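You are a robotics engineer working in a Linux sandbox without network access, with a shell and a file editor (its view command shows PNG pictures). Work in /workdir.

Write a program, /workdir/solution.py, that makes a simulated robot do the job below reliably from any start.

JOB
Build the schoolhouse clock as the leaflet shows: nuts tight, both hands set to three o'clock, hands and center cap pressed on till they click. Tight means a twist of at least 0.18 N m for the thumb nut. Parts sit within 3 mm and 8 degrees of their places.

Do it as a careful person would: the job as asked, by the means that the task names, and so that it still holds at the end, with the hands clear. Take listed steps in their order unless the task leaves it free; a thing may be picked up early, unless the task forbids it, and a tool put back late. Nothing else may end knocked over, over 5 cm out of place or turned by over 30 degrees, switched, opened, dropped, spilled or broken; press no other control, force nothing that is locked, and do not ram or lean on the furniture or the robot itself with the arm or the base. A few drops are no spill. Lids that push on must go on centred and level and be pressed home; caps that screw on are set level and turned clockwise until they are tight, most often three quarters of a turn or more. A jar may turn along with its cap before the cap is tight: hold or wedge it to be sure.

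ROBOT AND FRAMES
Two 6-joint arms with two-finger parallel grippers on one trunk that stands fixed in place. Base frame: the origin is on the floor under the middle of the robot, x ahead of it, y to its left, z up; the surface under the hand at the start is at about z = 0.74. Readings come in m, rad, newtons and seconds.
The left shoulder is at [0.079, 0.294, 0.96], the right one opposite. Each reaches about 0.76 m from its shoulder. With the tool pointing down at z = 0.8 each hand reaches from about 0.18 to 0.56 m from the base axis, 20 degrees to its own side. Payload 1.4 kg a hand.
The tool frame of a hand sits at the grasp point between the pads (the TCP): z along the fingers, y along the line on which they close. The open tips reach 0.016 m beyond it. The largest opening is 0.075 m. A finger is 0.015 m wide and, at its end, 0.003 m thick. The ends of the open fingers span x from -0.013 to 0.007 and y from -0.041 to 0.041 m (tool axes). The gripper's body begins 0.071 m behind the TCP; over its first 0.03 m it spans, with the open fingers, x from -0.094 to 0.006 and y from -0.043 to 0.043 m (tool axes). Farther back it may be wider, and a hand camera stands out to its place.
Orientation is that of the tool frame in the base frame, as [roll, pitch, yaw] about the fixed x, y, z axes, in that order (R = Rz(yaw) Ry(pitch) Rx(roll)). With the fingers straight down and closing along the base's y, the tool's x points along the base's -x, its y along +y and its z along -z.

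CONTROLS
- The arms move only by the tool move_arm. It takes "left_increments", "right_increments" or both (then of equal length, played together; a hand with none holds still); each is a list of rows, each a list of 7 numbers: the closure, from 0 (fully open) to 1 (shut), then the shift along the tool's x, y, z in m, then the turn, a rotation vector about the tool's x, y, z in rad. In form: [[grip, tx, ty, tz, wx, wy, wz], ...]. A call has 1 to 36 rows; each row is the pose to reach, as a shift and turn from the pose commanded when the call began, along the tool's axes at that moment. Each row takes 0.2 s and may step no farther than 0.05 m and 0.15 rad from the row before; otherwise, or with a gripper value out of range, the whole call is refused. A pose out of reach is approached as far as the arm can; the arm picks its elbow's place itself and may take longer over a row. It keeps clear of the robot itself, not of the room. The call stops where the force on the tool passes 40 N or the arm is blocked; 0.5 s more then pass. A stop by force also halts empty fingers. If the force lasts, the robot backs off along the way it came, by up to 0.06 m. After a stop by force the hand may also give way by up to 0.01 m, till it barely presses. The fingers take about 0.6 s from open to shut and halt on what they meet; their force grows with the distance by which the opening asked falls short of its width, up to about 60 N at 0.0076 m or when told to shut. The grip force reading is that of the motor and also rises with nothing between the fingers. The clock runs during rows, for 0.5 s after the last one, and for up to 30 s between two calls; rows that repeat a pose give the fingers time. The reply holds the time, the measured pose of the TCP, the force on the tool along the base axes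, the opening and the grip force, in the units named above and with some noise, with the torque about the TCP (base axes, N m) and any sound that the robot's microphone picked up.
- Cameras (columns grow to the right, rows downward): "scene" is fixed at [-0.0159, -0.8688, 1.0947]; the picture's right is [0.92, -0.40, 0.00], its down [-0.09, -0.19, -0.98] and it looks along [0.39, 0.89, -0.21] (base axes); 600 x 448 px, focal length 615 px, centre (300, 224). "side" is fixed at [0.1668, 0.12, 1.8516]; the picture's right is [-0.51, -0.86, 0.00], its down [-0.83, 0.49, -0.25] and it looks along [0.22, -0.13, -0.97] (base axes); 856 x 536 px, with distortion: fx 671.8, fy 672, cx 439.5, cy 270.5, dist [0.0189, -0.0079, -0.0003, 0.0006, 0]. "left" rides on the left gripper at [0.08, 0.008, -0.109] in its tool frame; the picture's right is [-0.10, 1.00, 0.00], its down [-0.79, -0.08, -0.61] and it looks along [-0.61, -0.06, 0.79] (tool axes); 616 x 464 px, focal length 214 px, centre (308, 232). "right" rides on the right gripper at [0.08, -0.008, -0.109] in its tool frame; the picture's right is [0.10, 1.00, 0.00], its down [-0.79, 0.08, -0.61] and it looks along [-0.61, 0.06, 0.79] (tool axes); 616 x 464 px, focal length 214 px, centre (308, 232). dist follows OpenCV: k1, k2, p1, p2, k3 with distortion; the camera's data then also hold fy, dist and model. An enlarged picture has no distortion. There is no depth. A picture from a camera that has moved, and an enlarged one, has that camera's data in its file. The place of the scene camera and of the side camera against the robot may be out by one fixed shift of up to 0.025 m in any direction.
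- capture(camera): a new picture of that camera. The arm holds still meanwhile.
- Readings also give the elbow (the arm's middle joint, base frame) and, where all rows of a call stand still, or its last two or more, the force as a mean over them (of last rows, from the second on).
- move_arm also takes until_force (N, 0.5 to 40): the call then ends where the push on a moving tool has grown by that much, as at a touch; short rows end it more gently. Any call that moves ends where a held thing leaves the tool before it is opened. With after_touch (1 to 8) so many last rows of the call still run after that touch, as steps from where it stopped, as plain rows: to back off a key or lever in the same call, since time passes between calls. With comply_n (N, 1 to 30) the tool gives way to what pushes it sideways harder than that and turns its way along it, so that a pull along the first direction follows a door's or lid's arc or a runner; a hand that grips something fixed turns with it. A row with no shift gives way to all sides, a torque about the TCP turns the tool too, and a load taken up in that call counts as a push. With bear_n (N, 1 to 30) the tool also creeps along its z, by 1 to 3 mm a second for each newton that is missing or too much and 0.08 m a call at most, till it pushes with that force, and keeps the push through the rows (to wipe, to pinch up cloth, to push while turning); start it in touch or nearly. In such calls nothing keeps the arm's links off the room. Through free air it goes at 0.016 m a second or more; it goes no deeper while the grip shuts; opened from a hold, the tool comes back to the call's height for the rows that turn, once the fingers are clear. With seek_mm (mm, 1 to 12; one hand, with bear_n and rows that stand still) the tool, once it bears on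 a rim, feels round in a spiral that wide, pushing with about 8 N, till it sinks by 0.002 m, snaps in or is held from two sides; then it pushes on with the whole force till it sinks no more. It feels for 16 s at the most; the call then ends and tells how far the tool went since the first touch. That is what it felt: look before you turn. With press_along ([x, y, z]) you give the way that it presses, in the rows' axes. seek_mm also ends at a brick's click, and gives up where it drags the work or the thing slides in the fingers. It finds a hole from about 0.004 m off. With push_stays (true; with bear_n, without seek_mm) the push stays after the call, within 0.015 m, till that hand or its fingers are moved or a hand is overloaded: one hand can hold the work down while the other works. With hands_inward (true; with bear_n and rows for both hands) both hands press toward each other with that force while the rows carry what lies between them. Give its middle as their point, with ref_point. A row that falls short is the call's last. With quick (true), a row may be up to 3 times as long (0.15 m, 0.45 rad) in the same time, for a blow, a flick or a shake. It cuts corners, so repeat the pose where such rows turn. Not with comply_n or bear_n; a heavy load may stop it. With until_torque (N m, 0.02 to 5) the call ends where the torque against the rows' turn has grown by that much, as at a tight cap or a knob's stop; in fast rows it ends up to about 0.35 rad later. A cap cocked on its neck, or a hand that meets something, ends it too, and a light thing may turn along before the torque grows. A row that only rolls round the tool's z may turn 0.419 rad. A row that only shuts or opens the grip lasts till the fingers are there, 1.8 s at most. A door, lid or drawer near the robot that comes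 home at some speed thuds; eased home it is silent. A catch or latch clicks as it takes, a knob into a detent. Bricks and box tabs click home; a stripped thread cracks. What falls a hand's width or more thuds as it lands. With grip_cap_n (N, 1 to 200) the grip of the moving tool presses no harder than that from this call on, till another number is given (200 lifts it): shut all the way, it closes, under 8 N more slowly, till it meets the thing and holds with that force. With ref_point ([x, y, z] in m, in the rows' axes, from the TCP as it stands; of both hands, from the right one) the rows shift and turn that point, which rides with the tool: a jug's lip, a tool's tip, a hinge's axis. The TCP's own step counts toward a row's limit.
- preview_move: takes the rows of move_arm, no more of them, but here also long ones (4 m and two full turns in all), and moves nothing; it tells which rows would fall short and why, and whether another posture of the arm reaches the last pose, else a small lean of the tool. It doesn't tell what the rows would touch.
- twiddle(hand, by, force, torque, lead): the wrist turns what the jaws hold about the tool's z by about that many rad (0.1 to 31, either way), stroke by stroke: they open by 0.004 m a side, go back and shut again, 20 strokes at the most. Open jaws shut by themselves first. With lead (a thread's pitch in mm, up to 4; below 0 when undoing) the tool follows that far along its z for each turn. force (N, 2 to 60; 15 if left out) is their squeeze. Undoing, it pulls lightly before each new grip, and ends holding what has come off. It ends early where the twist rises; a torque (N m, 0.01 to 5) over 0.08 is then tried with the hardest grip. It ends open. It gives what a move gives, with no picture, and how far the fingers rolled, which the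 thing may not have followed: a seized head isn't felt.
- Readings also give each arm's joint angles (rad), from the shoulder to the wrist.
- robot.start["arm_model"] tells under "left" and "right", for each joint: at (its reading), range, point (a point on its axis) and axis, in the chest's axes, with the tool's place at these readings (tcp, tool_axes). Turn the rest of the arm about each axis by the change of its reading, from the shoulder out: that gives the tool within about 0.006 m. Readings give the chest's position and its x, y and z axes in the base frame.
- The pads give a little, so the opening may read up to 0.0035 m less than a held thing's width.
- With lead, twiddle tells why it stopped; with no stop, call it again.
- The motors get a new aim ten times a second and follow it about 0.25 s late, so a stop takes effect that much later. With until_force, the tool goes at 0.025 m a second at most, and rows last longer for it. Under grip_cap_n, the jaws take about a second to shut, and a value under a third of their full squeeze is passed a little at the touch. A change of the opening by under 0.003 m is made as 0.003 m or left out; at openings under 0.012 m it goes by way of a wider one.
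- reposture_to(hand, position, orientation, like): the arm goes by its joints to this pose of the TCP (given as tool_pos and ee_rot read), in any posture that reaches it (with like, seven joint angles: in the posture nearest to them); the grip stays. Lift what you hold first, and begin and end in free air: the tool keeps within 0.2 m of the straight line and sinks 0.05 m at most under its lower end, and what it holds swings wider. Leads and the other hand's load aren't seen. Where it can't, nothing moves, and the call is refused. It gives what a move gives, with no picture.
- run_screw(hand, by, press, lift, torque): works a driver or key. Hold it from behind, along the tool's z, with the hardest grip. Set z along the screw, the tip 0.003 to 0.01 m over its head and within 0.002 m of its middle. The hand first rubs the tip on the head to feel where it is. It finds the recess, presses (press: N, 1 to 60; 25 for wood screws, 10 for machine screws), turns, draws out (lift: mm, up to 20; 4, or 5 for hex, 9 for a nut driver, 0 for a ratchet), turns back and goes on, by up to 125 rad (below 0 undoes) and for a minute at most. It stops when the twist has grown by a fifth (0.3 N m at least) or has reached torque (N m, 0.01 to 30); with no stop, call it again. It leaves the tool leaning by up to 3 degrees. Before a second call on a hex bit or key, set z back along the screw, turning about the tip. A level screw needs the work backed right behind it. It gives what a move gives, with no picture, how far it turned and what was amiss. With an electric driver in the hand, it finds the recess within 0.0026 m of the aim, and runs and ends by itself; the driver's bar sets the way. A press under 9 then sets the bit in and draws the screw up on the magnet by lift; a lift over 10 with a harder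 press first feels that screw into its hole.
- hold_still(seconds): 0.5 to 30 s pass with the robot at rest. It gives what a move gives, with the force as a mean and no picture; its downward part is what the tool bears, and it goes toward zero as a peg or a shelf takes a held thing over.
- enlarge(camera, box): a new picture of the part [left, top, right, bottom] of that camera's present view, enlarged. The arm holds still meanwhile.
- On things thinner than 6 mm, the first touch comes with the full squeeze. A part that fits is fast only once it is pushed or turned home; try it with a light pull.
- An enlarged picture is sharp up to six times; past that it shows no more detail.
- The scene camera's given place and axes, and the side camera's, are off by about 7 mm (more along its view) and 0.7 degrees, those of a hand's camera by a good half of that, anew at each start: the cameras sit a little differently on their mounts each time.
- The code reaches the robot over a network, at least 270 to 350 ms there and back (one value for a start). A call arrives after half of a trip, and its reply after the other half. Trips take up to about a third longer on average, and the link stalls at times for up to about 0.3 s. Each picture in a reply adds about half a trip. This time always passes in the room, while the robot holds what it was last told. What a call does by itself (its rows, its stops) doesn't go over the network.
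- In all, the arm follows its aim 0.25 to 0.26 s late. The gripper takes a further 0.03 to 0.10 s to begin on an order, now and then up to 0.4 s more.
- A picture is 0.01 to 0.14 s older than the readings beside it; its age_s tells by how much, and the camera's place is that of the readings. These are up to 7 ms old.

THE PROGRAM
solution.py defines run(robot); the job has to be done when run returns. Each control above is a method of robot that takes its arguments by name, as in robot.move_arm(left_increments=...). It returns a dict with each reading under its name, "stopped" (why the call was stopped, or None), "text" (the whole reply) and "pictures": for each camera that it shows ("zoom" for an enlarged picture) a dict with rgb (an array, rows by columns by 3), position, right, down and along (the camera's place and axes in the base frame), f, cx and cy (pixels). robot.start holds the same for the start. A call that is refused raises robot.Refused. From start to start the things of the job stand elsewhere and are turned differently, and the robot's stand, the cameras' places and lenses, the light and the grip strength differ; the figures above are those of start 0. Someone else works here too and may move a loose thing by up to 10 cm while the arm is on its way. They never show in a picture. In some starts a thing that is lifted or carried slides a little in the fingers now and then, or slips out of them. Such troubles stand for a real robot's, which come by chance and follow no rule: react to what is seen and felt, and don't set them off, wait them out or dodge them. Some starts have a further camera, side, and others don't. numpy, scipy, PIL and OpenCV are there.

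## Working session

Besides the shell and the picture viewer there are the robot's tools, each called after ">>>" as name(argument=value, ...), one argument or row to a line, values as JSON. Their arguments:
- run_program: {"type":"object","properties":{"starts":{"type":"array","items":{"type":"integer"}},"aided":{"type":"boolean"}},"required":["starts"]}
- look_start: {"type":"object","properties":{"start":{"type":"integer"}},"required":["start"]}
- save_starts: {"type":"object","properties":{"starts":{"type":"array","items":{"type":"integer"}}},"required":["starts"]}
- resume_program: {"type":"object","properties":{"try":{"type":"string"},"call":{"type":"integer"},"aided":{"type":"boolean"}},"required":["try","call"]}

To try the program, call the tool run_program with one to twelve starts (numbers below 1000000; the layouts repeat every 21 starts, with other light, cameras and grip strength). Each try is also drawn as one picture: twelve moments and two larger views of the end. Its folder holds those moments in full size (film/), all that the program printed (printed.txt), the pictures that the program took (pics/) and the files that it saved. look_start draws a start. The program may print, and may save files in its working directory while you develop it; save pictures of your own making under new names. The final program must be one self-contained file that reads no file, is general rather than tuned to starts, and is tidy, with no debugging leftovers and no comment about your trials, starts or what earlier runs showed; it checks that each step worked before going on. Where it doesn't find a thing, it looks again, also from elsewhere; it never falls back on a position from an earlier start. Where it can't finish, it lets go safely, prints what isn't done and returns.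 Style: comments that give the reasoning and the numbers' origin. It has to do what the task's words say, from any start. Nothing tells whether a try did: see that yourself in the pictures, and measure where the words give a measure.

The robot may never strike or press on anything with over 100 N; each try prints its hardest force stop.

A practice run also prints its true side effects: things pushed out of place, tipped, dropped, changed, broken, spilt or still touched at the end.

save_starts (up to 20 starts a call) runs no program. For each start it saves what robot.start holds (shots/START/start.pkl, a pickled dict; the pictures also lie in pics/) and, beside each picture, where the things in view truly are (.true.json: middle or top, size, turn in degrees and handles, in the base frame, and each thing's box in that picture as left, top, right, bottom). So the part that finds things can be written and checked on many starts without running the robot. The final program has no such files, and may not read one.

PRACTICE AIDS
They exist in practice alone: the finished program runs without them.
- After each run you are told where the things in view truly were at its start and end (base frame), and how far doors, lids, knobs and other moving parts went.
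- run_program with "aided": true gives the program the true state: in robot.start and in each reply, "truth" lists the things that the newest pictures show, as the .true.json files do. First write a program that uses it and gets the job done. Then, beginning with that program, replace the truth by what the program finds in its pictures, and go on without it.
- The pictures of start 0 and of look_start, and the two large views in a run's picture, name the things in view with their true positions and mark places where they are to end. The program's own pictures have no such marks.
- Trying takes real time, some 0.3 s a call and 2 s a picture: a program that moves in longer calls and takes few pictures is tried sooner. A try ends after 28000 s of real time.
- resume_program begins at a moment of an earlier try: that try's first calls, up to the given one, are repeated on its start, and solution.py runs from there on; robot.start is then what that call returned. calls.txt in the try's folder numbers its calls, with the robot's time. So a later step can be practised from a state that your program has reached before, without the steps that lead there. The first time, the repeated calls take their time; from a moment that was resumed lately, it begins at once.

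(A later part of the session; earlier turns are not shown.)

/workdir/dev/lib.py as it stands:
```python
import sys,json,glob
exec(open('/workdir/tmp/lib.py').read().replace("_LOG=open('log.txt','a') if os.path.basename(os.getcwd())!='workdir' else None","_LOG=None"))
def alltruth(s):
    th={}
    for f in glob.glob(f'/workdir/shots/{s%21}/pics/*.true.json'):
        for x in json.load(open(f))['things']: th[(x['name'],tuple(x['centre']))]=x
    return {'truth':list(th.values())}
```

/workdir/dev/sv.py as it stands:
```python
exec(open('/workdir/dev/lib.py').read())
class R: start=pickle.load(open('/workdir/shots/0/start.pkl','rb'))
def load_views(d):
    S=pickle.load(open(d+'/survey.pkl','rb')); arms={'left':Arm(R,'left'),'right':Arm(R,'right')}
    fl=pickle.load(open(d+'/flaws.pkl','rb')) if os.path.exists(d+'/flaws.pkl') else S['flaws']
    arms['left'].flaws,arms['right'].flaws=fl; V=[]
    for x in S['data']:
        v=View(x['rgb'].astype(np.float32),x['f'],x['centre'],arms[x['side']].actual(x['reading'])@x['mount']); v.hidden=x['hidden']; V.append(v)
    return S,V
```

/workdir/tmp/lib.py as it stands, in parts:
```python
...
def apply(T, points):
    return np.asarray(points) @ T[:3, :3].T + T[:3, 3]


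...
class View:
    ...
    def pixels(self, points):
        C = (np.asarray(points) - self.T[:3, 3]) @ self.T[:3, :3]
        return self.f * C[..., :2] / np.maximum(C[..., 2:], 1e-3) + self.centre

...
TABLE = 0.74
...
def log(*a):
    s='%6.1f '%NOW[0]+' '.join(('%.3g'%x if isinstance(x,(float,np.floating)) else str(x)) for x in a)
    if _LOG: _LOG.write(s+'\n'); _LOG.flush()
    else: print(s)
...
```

View /workdir/tmp/m.png

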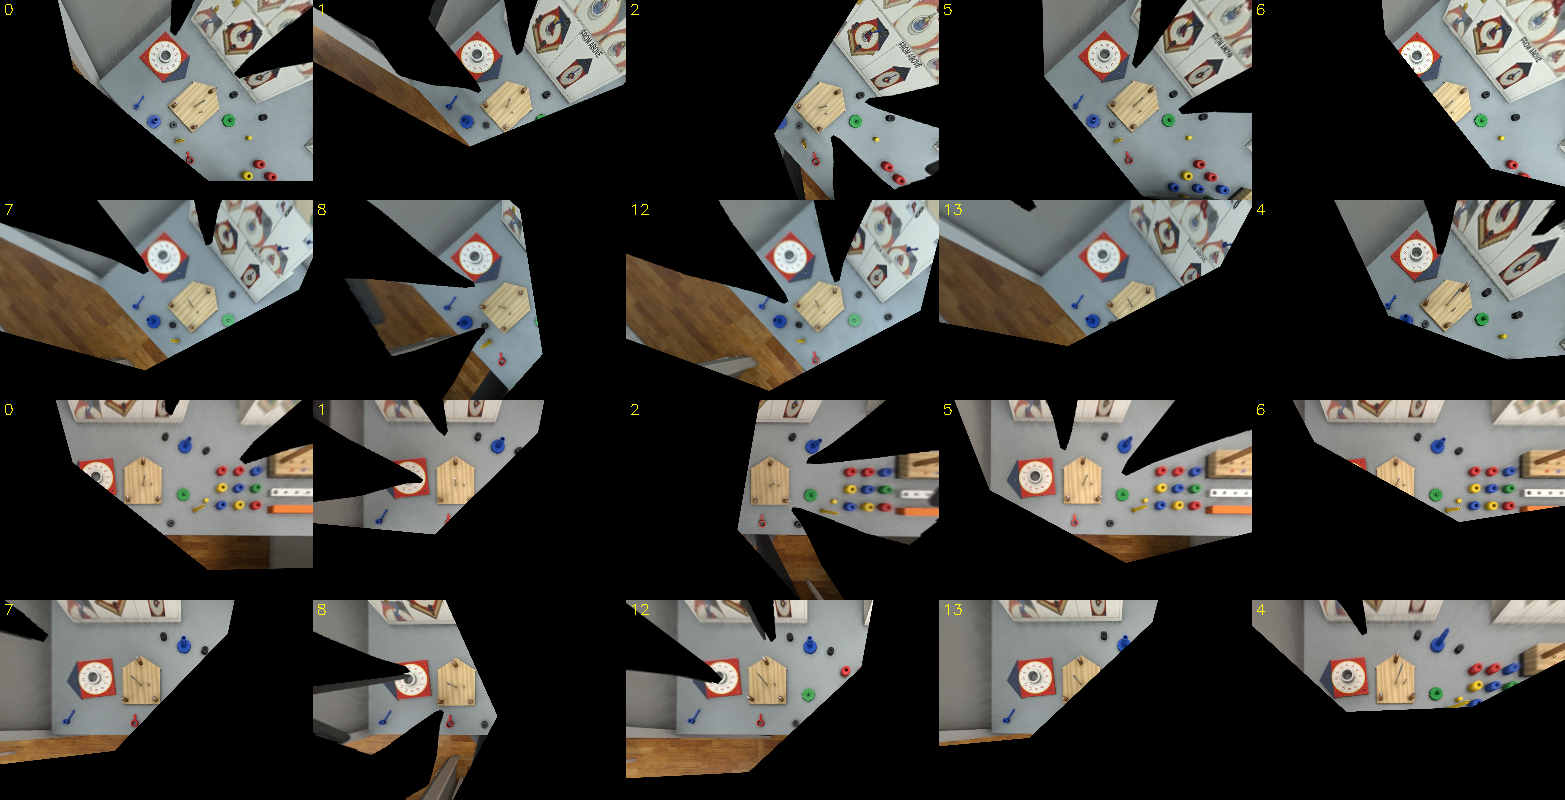

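```bash
cd /workdir && cat > tmp/t.py <<'EOF'
exec(open('/workdir/dev/sv.py').read())
rows=[]
for s in (5,13,17,18):
    S,V=load_views(f'/workdir/runs/024_start{s}')
    X,Y=np.meshgrid(np.arange(.9,.1,-.004),np.arange(.65,-.6,-.004),indexing='ij'); P=np.dstack([X,Y,X*0+TABLE]); ims=[]
    for k in (0,5,7,12,13):
        v=V[k]; uv=v.pixels(P).astype(np.float32)
        L=np.log(cv2.GaussianBlur(v.rgb,(0,0),1)+4)
        L=cv2.remap(L,uv,None,cv2.INTER_LINEAR); ok=cv2.remap((v.hidden==0).astype(np.uint8),uv,None,cv2.INTER_NEAREST)>0
        c=apply(S['back'],(0,.02,0)); r=np.hypot(X-c[0],Y-c[1]); ring=ok&(r>.1)&(r<.17)
        F=np.dstack([L[...,2]-L[...,0],L[...,1]-(L[...,0]+L[...,2])/2,L.mean(2)]); ref=np.median(F[ring],0); F-=ref
        im=np.clip(128+F[...,0]*1000,0,255).astype(np.uint8); im=cv2.applyColorMap(im,cv2.COLORMAP_JET)*ok[...,None]
        cv2.putText(im,'%d %.2f %.2f'%(k,ref[0],np.exp(ref[2])),(3,194),0,.5,(255,255,255),1); ims.append(im)
    rows+=[np.hstack(ims)]
cv2.imwrite('/workdir/tmp/m.png',np.vstack(rows))
EOF
python3 tmp/t.py
```

```text
(no output)
```

View /workdir/tmp/m.png

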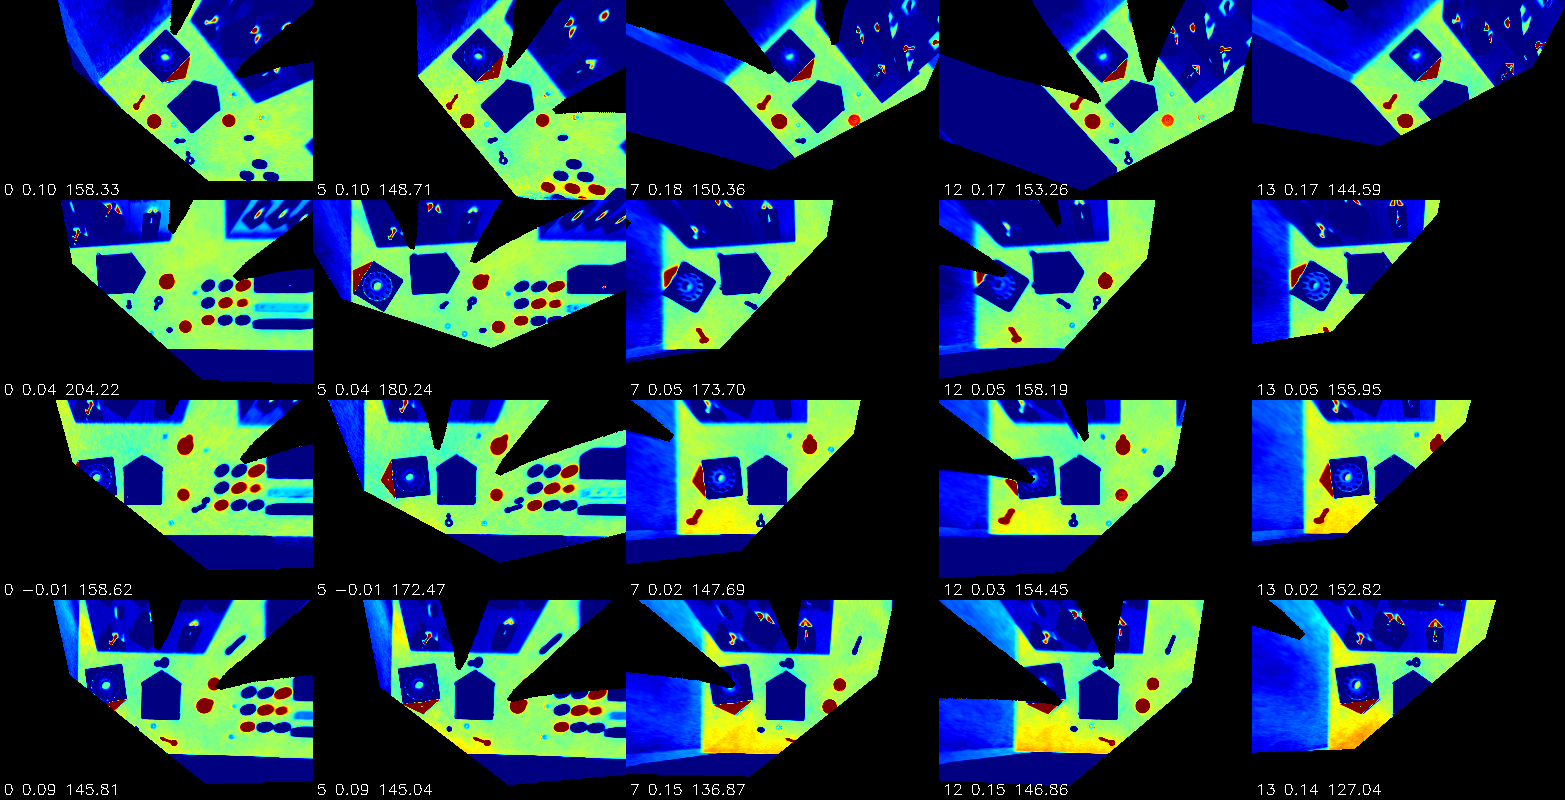

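```bash
cd /workdir
cat dev/x8.py; cut -c1-200 runs/016_start12/log.txt | head -14; cut -c1-220 runs/019_start12/log.txt | tail -12; grep -m2 -o "stopped in row[^|]*" runs/01*/play.txt | cut -c1-250 | head; grep -h -o "[^;]*other arm[^;]*" runs/0*/play.txt | sort | uniq | head -3;  grep -h -o "[^;]*out of reach[^;]*" runs/0*/play.txt | sort | uniq | head -3
```

```text
def run(robot):
    A,B,S=resume(robot,'/workdir/runs/016_start12/state.pkl'); st={'back':upright(S['back'])}; st['back'][2,3]=TABLE-.0005; A.opening=0; H=S['load'][1]
    xy=POSTS[0]
    def goal(z,roll):
        p=apply(st['back'],np.r_[xy,z]*MM); return pose(tool_axes(azim(A,p)+roll),p+(0,0,TIP_Z))
    def show(tag,z=32):
        v=A.look(); v.hide(SHAPES['nut'],st['back']@shift(*np.r_[xy,z]*MM)); D,s=fit([v],SHAPES['dial'],st['back']@shift(z=.0245),[.006]*2+[.0005,.002,.002,.1],(20,12,8,4,3,2)); b=D@shift(z=-.0245); P=inv(b)@A.tool@shift(z=TIP_Z)
        snap(tag,v,(SHAPES['dial'],D)); st['back']=b
        N=np.eye(4)
        r=robot.capture(camera='scene') if 0 else None
        log('>>',tag,s,'tip',P[:3,3]*1e3-[*xy,0],'lag',(A.joints(A.reading)-A.joints(A.aim))[5]*1e3,'back',b[:2,3]*1e3,np.degrees(yaw_of(b)),'roll',A.joints(A.reading)[5],A.width,A.reply['left_ft_force'],A.reply['left_wrist_torque'][2],said(A.reply),[(t['yaw'],t['foot_top_z'][0]) for t in A.reply.get('truth',[]) if t['name']=='thumb nut' and t['centre'][2]>.76]); return N[2,3]*1e3
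    z=28
    A.set_fingers(.042); A.glide(goal(45,-1.7)); A.settle(goal(45,-1.7),tries=1)
    A.follow([goal(z+5,r) for r in np.arange(-1.7,1.85,.32)],quick=True); show('back',z)
    A.glide(goal(z+4,1.82)); A.set_fingers(0,grip_cap_n=200); roll=1.82; y0=yaw_of(st['back']); press=0
    for k in range(22):
        if roll<-1.6: break
        A.follow([goal(z+4-press,roll-r) for r in (.07,.15)]); roll-=.15; y=yaw_of(st['back']); show('press %d'%press,z)
        if y-yaw_of(st['back'])>.05:
            press+=10
            if press>40: break
            A.glide(goal(z+4-press,roll),.004); show('pressed',z)
    keep(A,B,st['back'])
 487.6 >> back 0.619 tip [-0.54  0.54 34.25] lag 0.973 back [473.49  53.48] 70.8 roll 1.72 0.0423 [0.2, -0.7, -1.1] -0.05  [(-34.0, 0.769)]
 491.9 >> press 0 0.614 tip [-0.83  0.2  34.59] lag 8.18 back [474.26  53.17] 70.6 roll 1.53 0.0241 [0.4, -0.8, 0.1] 0.05  [(-45.0, 0.769)]
 493.9 >> press 0 0.618 tip [-0.92  0.3  34.6 ] lag 4.34 back [475.29  51.25] 69.8 roll 1.33 0.0241 [0.3, 0.2, -0.4] -0.01  [(-57.0, 0.769)]
 495.8 >> press 0 0.633 tip [-0.86  0.38 34.92] lag 2.91 back [476.39  50.27] 69.3 roll 1.14 0.0241 [2.3, -1.1, 1.1] -0.02  [(-68.0, 0.769)]
 497.8 >> press 0 0.665 tip [-0.81  0.78 35.  ] lag 7.26 back [476.67  50.01] 69 roll 0.953 0.0241 [0.9, 0.1, -0.4] 0.03  [(-79.0, 0.769)]
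 499.6 >> press 0 0.564 tip [-0.57  1.03 35.07] lag 4.41 back [477.95  49.61] 68.4 roll 0.763 0.0241 [0.2, -0.2, -0.3] 0.04  [(-91.0, 0.768)]
 501.6 >> press 0 0.503 tip [ 0.59  1.54 37.05] lag 3.65 back [480.35  48.3 ] 68.4 roll 0.579 0.0241 [0.9, 0.2, 0.8] 0.02  [(-102.0, 0.768)]
 503.5 >> press 0 0.347 tip [ 0.3   1.81 35.54] lag 4.25 back [480.2   47.25] 67.9 roll 0.397 0.0241 [-1.1, 0.4, 0.6] 0.04  [(-114.0, 0.768)]
 505.3 >> press 0 0.235 tip [ 0.56  0.93 33.42] lag 8.31 back [478.29  46.94] 67.5 roll 0.22 0.0241 [-0.4, 1.5, 1.9] 0.06  [(-125.0, 0.768)]
 507.2 >> press 0 0.371 tip [ 1.76 -0.09 32.95] lag 5.25 back [476.89  47.78] 67.4 roll 0.0366 0.0241 [-3.1, 3.1, 0.5] 0  [(-136.0, 0.768)]
 509.2 >> press 0 0.453 tip [ 2.86 -4.   29.83] lag 2.27 back [473.65  47.66] 67.6 roll -0.147 0.0241 [0.3, 0.6, 0.2] 0.05  [(-148.0, 0.768)]
 511.2 >> press 0 0.563 tip [ 1.63 -0.12 33.64] lag 5.76 back [474.33  47.05] 68.2 roll -0.324 0.0241 [4.7, -3.1, -0.9] 0.09  [(-160.0, 0.768)]
 513.1 >> press 0 0.631 tip [ 1.68  0.13 34.07] lag 3.25 back [474.6   46.48] 68.2 roll -0.509 0.0241 [3.6, -1.7, 0.9] -0.06  [(-172.0, 0.768)]
 515.1 >> press 0 0.606 tip [ 1.87 -0.06 34.05] lag 4.83 back [473.41  42.99] 66.9 roll -0.691 0.0241 [1.3, -2.2, 1.7] 0.09  [(177.0, 0.768)]
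 573.8 >> turn 0.592 lag 29.6 back 62 roll 0.528 0.0244 [0.4, 0.6, 0.2] 0.2  [(48.0, 0.768)]
 575.5 >> turn 0.671 lag 32.4 back 61.9 roll 0.458 0.0244 [1.4, -1.0, 0.0] 0.24  [(44.0, 0.768)]
 577.2 >> turn 0.652 lag 31.2 back 61.7 roll 0.385 0.0244 [-0.4, 1.5, 0.2] 0.28  [(40.0, 0.768)]
 579.0 >> turn 0.61 lag 32.7 back 61.6 roll 0.314 0.0244 [-1.2, 1.1, -0.7] 0.29  [(35.0, 0.768)]
 580.7 >> turn 0.583 lag 33.6 back 61.5 roll 0.243 0.0244 [0.2, 1.5, 0.7] 0.28  [(31.0, 0.768)]
 582.4 >> turn 0.475 lag 34.4 back 61.3 roll 0.172 0.0244 [0.1, 1.2, -0.6] 0.3  [(26.0, 0.768)]
 584.1 >> turn 0.47 lag 38.4 back 61.4 roll 0.104 0.0244 [-0.2, 0.8, -0.1] 0.31  [(22.0, 0.768)]
 585.8 >> turn 0.492 lag 36.5 back 61.2 roll 0.0298 0.0244 [0.2, 0.5, 0.1] 0.32  [(17.0, 0.768)]
 587.5 >> turn 0.496 lag 39.9 back 61 roll -0.0388 0.0244 [0.1, 0.1, 0.2] 0.31  [(13.0, 0.768)]
 589.0 >> turn 0.508 lag 88.3 back 60.7 roll -0.0624 0.0244 [2.9, -2.0, 1.1] 0.36 left hand out of reach, approached as far as the arm can: row 1 (row 1: the arm would meet the other arm; short by 0.001 m and 0.052 rad) 
 590.5 >> turn 0.515 lag 153 back 60.5 roll -0.0701 0.0244 [2.7, -3.0, 1.0] 0.33 left hand out of reach, approached as far as the arm can: row 1 (row 1: the arm would meet the other arm; short by 0.003 m and 0.087 rad) ;
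 592.0 >> turn 0.523 lag 222 back 60.5 roll -0.0732 0.0244 [2.7, -1.1, 0.9] 0.26 left hand out of reach, approached as far as the arm can: row 1 (row 1: the arm would meet the other arm; short by 0.002 m and 0.087 rad) [
 left hand out of reach, approached as far as the arm can: row 1 (row 1: the arm would meet the other arm
 left hand out of reach, approached as far as the arm can: row 1 (row 1: the arm can't take that pose from this posture
 left hand out of reach, approached as far as the arm can: row 1 (row 1: the arm would meet the other arm
 left hand out of reach, approached as far as the arm can: row 11 (row 11: joint 4 at its end (1 is at the shoulder)
```

```bash
cd /workdir && ls && ls src dev && wc -l src/* && cat src/a_base.py src/b_models.py
```

```text
dev
pics
runs
shots
solution.py
src
start0
tmp
dev:
__pycache__
all0.py
b0.py
build.py
calib0.py
dial_fit.py
fitfing.py
fitparts.py
fitparts2.py
kin0.py
lay.py
lib.py
m0.py
mont.py
show.py
sv.py
tools.py
u.py
v0.py
x1.py
x10.py
x11.py
x12.py
x13.py
x14.py
x15.py
x2.py
x3.py
x4.py
x5.py
x6.py
x7.py
x8.py
x9.py
xh.py

src:
a_base.py
b_models.py
c_vision.py
d_arm.py
e_sight.py
  134 src/a_base.py
   96 src/b_models.py
  231 src/c_vision.py
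  180 src/d_arm.py
  124 src/e_sight.py
  765 total
"""Build the schoolhouse clock."""
import cv2
import numpy as np
from scipy import ndimage
from scipy.optimize import least_squares
from scipy.spatial.transform import Rotation

inv = np.linalg.inv
norm = np.linalg.norm
MM = 1e-3
DEG = np.pi / 180


class Trouble(Exception):
    """A step did not work out; the caller may look again and retry."""


# ---------------------------------------------------------------- geometry

def rot(vector):
    return Rotation.from_rotvec(vector).as_matrix()


def rotvec(R):
    return Rotation.from_matrix(R).as_rotvec()


def about(axis, angle):
    """Rotation about a frame axis (0, 1, 2); angle may be an array."""
    angle = np.asarray(angle, float)
    i, j = (axis + 1) % 3, (axis + 2) % 3
    R = np.zeros(angle.shape + (3, 3))
    R[..., axis, axis] = 1
    R[..., i, i] = R[..., j, j] = np.cos(angle)
    R[..., j, i] = np.sin(angle)
    R[..., i, j] = -np.sin(angle)
    return R


def pose(R=np.eye(3), p=(0, 0, 0)):
    """4 x 4 pose(s) from rotation(s) and position(s)."""
    R, p = np.asarray(R, float), np.asarray(p, float)
    T = np.zeros(np.broadcast_shapes(R.shape[:-2], p.shape[:-1]) + (4, 4))
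    T[..., :3, :3], T[..., :3, 3], T[..., 3, 3] = R, p, 1
    return T


def shift(x=0.0, y=0.0, z=0.0):
    return pose(p=(x, y, z))


def spin(angle):
    return pose(about(2, angle))


def apply(T, points):
    return np.asarray(points) @ T[:3, :3].T + T[:3, 3]


def twist(T):
    return np.r_[T[:3, 3], rotvec(T[:3, :3])]


def untwist(x):
    return pose(rot(x[3:]), x[:3])


def wrap(angle):
    return (angle + np.pi) % (2 * np.pi) - np.pi


def yaw_of(T):
    return np.arctan2(T[1, 0], T[0, 0])


def lean_of(T):
    """Angle between a pose's z axis and the vertical."""
    return np.arccos(np.clip(T[2, 2], -1, 1))


def upright(T):
    """The pose turned about its origin, the shortest way, until z points up."""
    axis = np.cross(T[:3, 2], (0, 0, 1))
    return pose(rot(axis / (norm(axis) + 1e-12) * lean_of(T)) @ T[:3, :3], T[:3, 3])


# -------------------------------------------------------------- kinematics
# Link sizes and joint ranges are those of robot.start["arm_model"].  The six
# angles here are base yaw, shoulder, elbow, wrist pitch, wrist side tilt and
# roll, with the same sense for both arms.

DOWN = np.diag([-1.0, 1.0, -1.0])      # fingers down, closing along y
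UPPER_ARM = 0.264
FOREARM = np.array([0.245, 0, 0.060])
WRIST_DROP = 0.074                     # pitch axis to the wrist's centre
WRIST_TO_TCP = np.array([0.044, 0, 0.1663])
FULL_STRETCH = UPPER_ARM + norm(FOREARM)
LOWEST = np.array([-2.58, -1.535, 0.24, -1.535, -1.535, -2.059])
HIGHEST = np.array([2.58, 2.059, 3.054, 1.535, 1.535, 2.059])


def forward(base, q):
    """Pose of the TCP for six joint angles."""
    elbow = q[1] + q[2] - np.pi / 2
    pitch = elbow + q[3] - np.pi / 2
    wrist = ((0.02, 0, 0) + about(1, q[1]) @ (0, 0, UPPER_ARM)
             + about(1, elbow) @ FOREARM + about(1, pitch) @ (0, 0, -WRIST_DROP))
    R = about(2, q[0]) @ about(1, pitch) @ about(0, q[4]) @ about(2, q[5]) @ DOWN
    return pose(R, base + about(2, q[0]) @ wrist + R @ WRIST_TO_TCP)


def inverse(base, T):
    """Joint angles for TCP pose(s), and the stretch (m) that is left."""
    R = T[..., :3, :3]
    wrist = T[..., :3, 3] - R @ WRIST_TO_TCP - base
    yaw = np.arctan2(wrist[..., 1], wrist[..., 0])
    M = about(2, -yaw) @ R @ DOWN
    pitch = np.arctan2(M[..., 0, 2], M[..., 2, 2])
    x = np.hypot(wrist[..., 0], wrist[..., 1]) - 0.02 + WRIST_DROP * np.sin(pitch)
    z = wrist[..., 2] + WRIST_DROP * np.cos(pitch)
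    span = np.hypot(x, z)
    cosine = (UPPER_ARM ** 2 + span ** 2 - FOREARM @ FOREARM) / (2 * UPPER_ARM * span)
    shoulder = np.pi / 2 - np.arctan2(z, x) - np.arccos(np.clip(cosine, -1, 1))
    elbow = np.arctan2(FOREARM[2], FOREARM[0]) - np.arctan2(
        z - UPPER_ARM * np.cos(shoulder), x - UPPER_ARM * np.sin(shoulder))
    q = np.stack([yaw, shoulder, elbow - shoulder + np.pi / 2, pitch - elbow + np.pi / 2,
                  -np.arcsin(np.clip(M[..., 1, 2], -1, 1)),
                  np.arctan2(M[..., 1, 0], M[..., 1, 1])], -1)
    return q, FULL_STRETCH - span


def tool_axes(yaw, tilt=0.0):
    """Fingers down, leaning by tilt so that they point towards azimuth yaw."""
    return about(2, yaw) @ about(1, -np.asarray(tilt, float)) @ DOWN


# ------------------------------------------------------------------ shapes
# A shape is a list of convex pieces (corner points, material), bottom first,
# so that painting them in order gives the view from above.  Sizes are in mm,
# measured in enlarged pictures of the kit.  The origin is under the bore; on
# the back and the dial +y is twelve o'clock and +x three o'clock.

def circle(diameter, z, centre=(0, 0), corners=48):
    a = np.arange(corners) * 2 * np.pi / corners
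    r = diameter / 2 * (1 + (np.pi / corners) ** 2 / 3)     # same mean radius
    return np.c_[centre[0] + r * np.cos(a), centre[1] + r * np.sin(a),
                 np.full(corners, z)] * MM


def cylinder(diameter, z0, z1, chamfer=0.0, centre=(0, 0)):
    return np.vstack([circle(diameter, z0, centre), circle(diameter, z1 - chamfer, centre),
                      circle(diameter - 2 * chamfer, z1, centre)])


def prism(corners, z0, z1):
    return np.array([(x, y, z) for z in (z0, z1) for x, y in corners]) * MM


def wheel(teeth, root, tip, widths, height):
    """The root disc and the teeth; widths are at a tooth's foot, middle, tip."""
    radii = (root / 2 - 0.5, (root + tip) / 4, tip / 2)
    tooth = prism([(r, s * w / 2) for r, w in zip(radii, widths) for s in (-1, 1)], 0, height)
    return [tooth @ about(2, 2 * np.pi * k / teeth) for k in range(teeth)] + [
        cylinder(root, 0, height)]


def clock_hand(hub, stem, neck, barb, tip):
    return [prism([(x, s * stem / 2) for x in (hub / 2 - 2, neck) for s in (-1, 1)], 0, 2.65),
            prism([(neck, -barb / 2), (tip, 0), (neck, barb / 2)], 0, 2.65),
            cylinder(hub, 0, 8.3, 0.55)]


def coloured(pieces, material):
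    return [(piece, material) for piece in pieces]


def moved(shape, T):
    return [(apply(T, piece), material) for piece, material in shape]


POSTS = ((0, 84.7), (57.5, -57.5), (-57.5, -57.5))
SHORT_PIN = (32.25, 0)
PLATE_TOP, POST_TOP, STUD_TOP, SHORT_PIN_TOP, LONG_PIN_TOP = 8.1, 24.5, 34.8, 23.4, 61.2
DIAL_TOP = 4.0

BACK_PLATE = coloured([prism([(-72.2, -72.3), (72.2, -72.3), (72.2, 63.6), (-72.2, 63.6)],
                             0, PLATE_TOP),
                       prism([(-78.3, 63.6), (78.3, 63.6), (0, 114.4)], 0, PLATE_TOP)], "wood")
BACK_POSTS = [(cylinder(15.9, PLATE_TOP, POST_TOP, 0, c), "post") for c in POSTS]
STUDS = [(cylinder(6, POST_TOP, STUD_TOP, 0.9, c), "steel") for c in POSTS]
PINS = [(cylinder(4.9, PLATE_TOP, SHORT_PIN_TOP, 0.8, SHORT_PIN), "steel"),
        (cylinder(5.9, PLATE_TOP, LONG_PIN_TOP, 0.9), "steel")]

SHAPES = {
    "back": BACK_PLATE + BACK_POSTS + STUDS + PINS,
    "minute gear": coloured(wheel(10, 12.2, 18.85, (2.2, 2.4, 0.7), 6.6)
                            + [cylinder(11.9, 6.6, 38), cylinder(9.8, 38, 45.95)], "yellow"),
    "double gear": coloured(wheel(30, 44.65, 51.15, (3.7, 2.45, 0.8), 6.05)
                            + [cylinder(13, 6, 15)], "green"),
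    "hour gear": coloured(wheel(32, 47.8, 54.35, (3.7, 2.45, 0.85), 6.05)
                          + [cylinder(21, 6, 22), cylinder(18.1, 22, 30.5, 0.5)], "blue"),
    "dial": [(prism([(-72.6, -72.6), (72.6, -72.6), (72.6, 62.2), (-72.6, 62.2)],
                    DIAL_TOP, DIAL_TOP), "red"),
             (prism([(-81.2, 62.2), (81.2, 62.2), (0, 114.9)], DIAL_TOP, DIAL_TOP), "roof"),
             (circle(128.9, DIAL_TOP), "yellow"), (circle(124.5, DIAL_TOP), "white"),
             (cylinder(50, DIAL_TOP, 12), "unseen")],
    "nut": [(cylinder(25.7, 0, 10, 0.4), "dark")],
    "hour hand": coloured(clock_hand(27, 9.05, 26.35, 14.95, 39.3), "red"),
    "minute hand": coloured(clock_hand(19.95, 6.3, 44.55, 12.25, 57.4), "blue"),
    "cap": [(cylinder(17.1, 0, 10.4, 2.0), "yellow")],
}

TIP_Z = 0.016      # the fingers' ends, along the tool's z


def finger_shape(opening):
    """Both fingers and the gripper's body, in the tool frame."""
    shape = []
    for side in (-1, 1):
        def section(z, rear, front_thickness, rear_thickness):
            x, y = 6.5 + 0.0094 * (16 - z), opening / MM / 2 + 0.028 * (16 - z)
            return [(x, side * y, z), (x, side * (y + front_thickness), z),
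                    (rear, side * y, z), (rear, side * (y + rear_thickness), z)]
        end, knee = section(16, -6.0, 2.96, 2.96), section(-10.2, -28.0, 6.73, 6.73)
        middle = section(-30, -41.6, 14.2, 11.4)
        root = section(-50, -94, 24, 24) + section(-71, -94, 27, 27)
        shape += [(np.array(end + knee) * MM, "dark"), (np.array(knee + middle) * MM, "dark"),
                  (np.array(middle + root) * MM, "unseen")]
    body = [(x, y) for x in (-94, 7) for y in (-52, 52)]
    return shape + [(prism(body, -101, -68), "unseen")]
```

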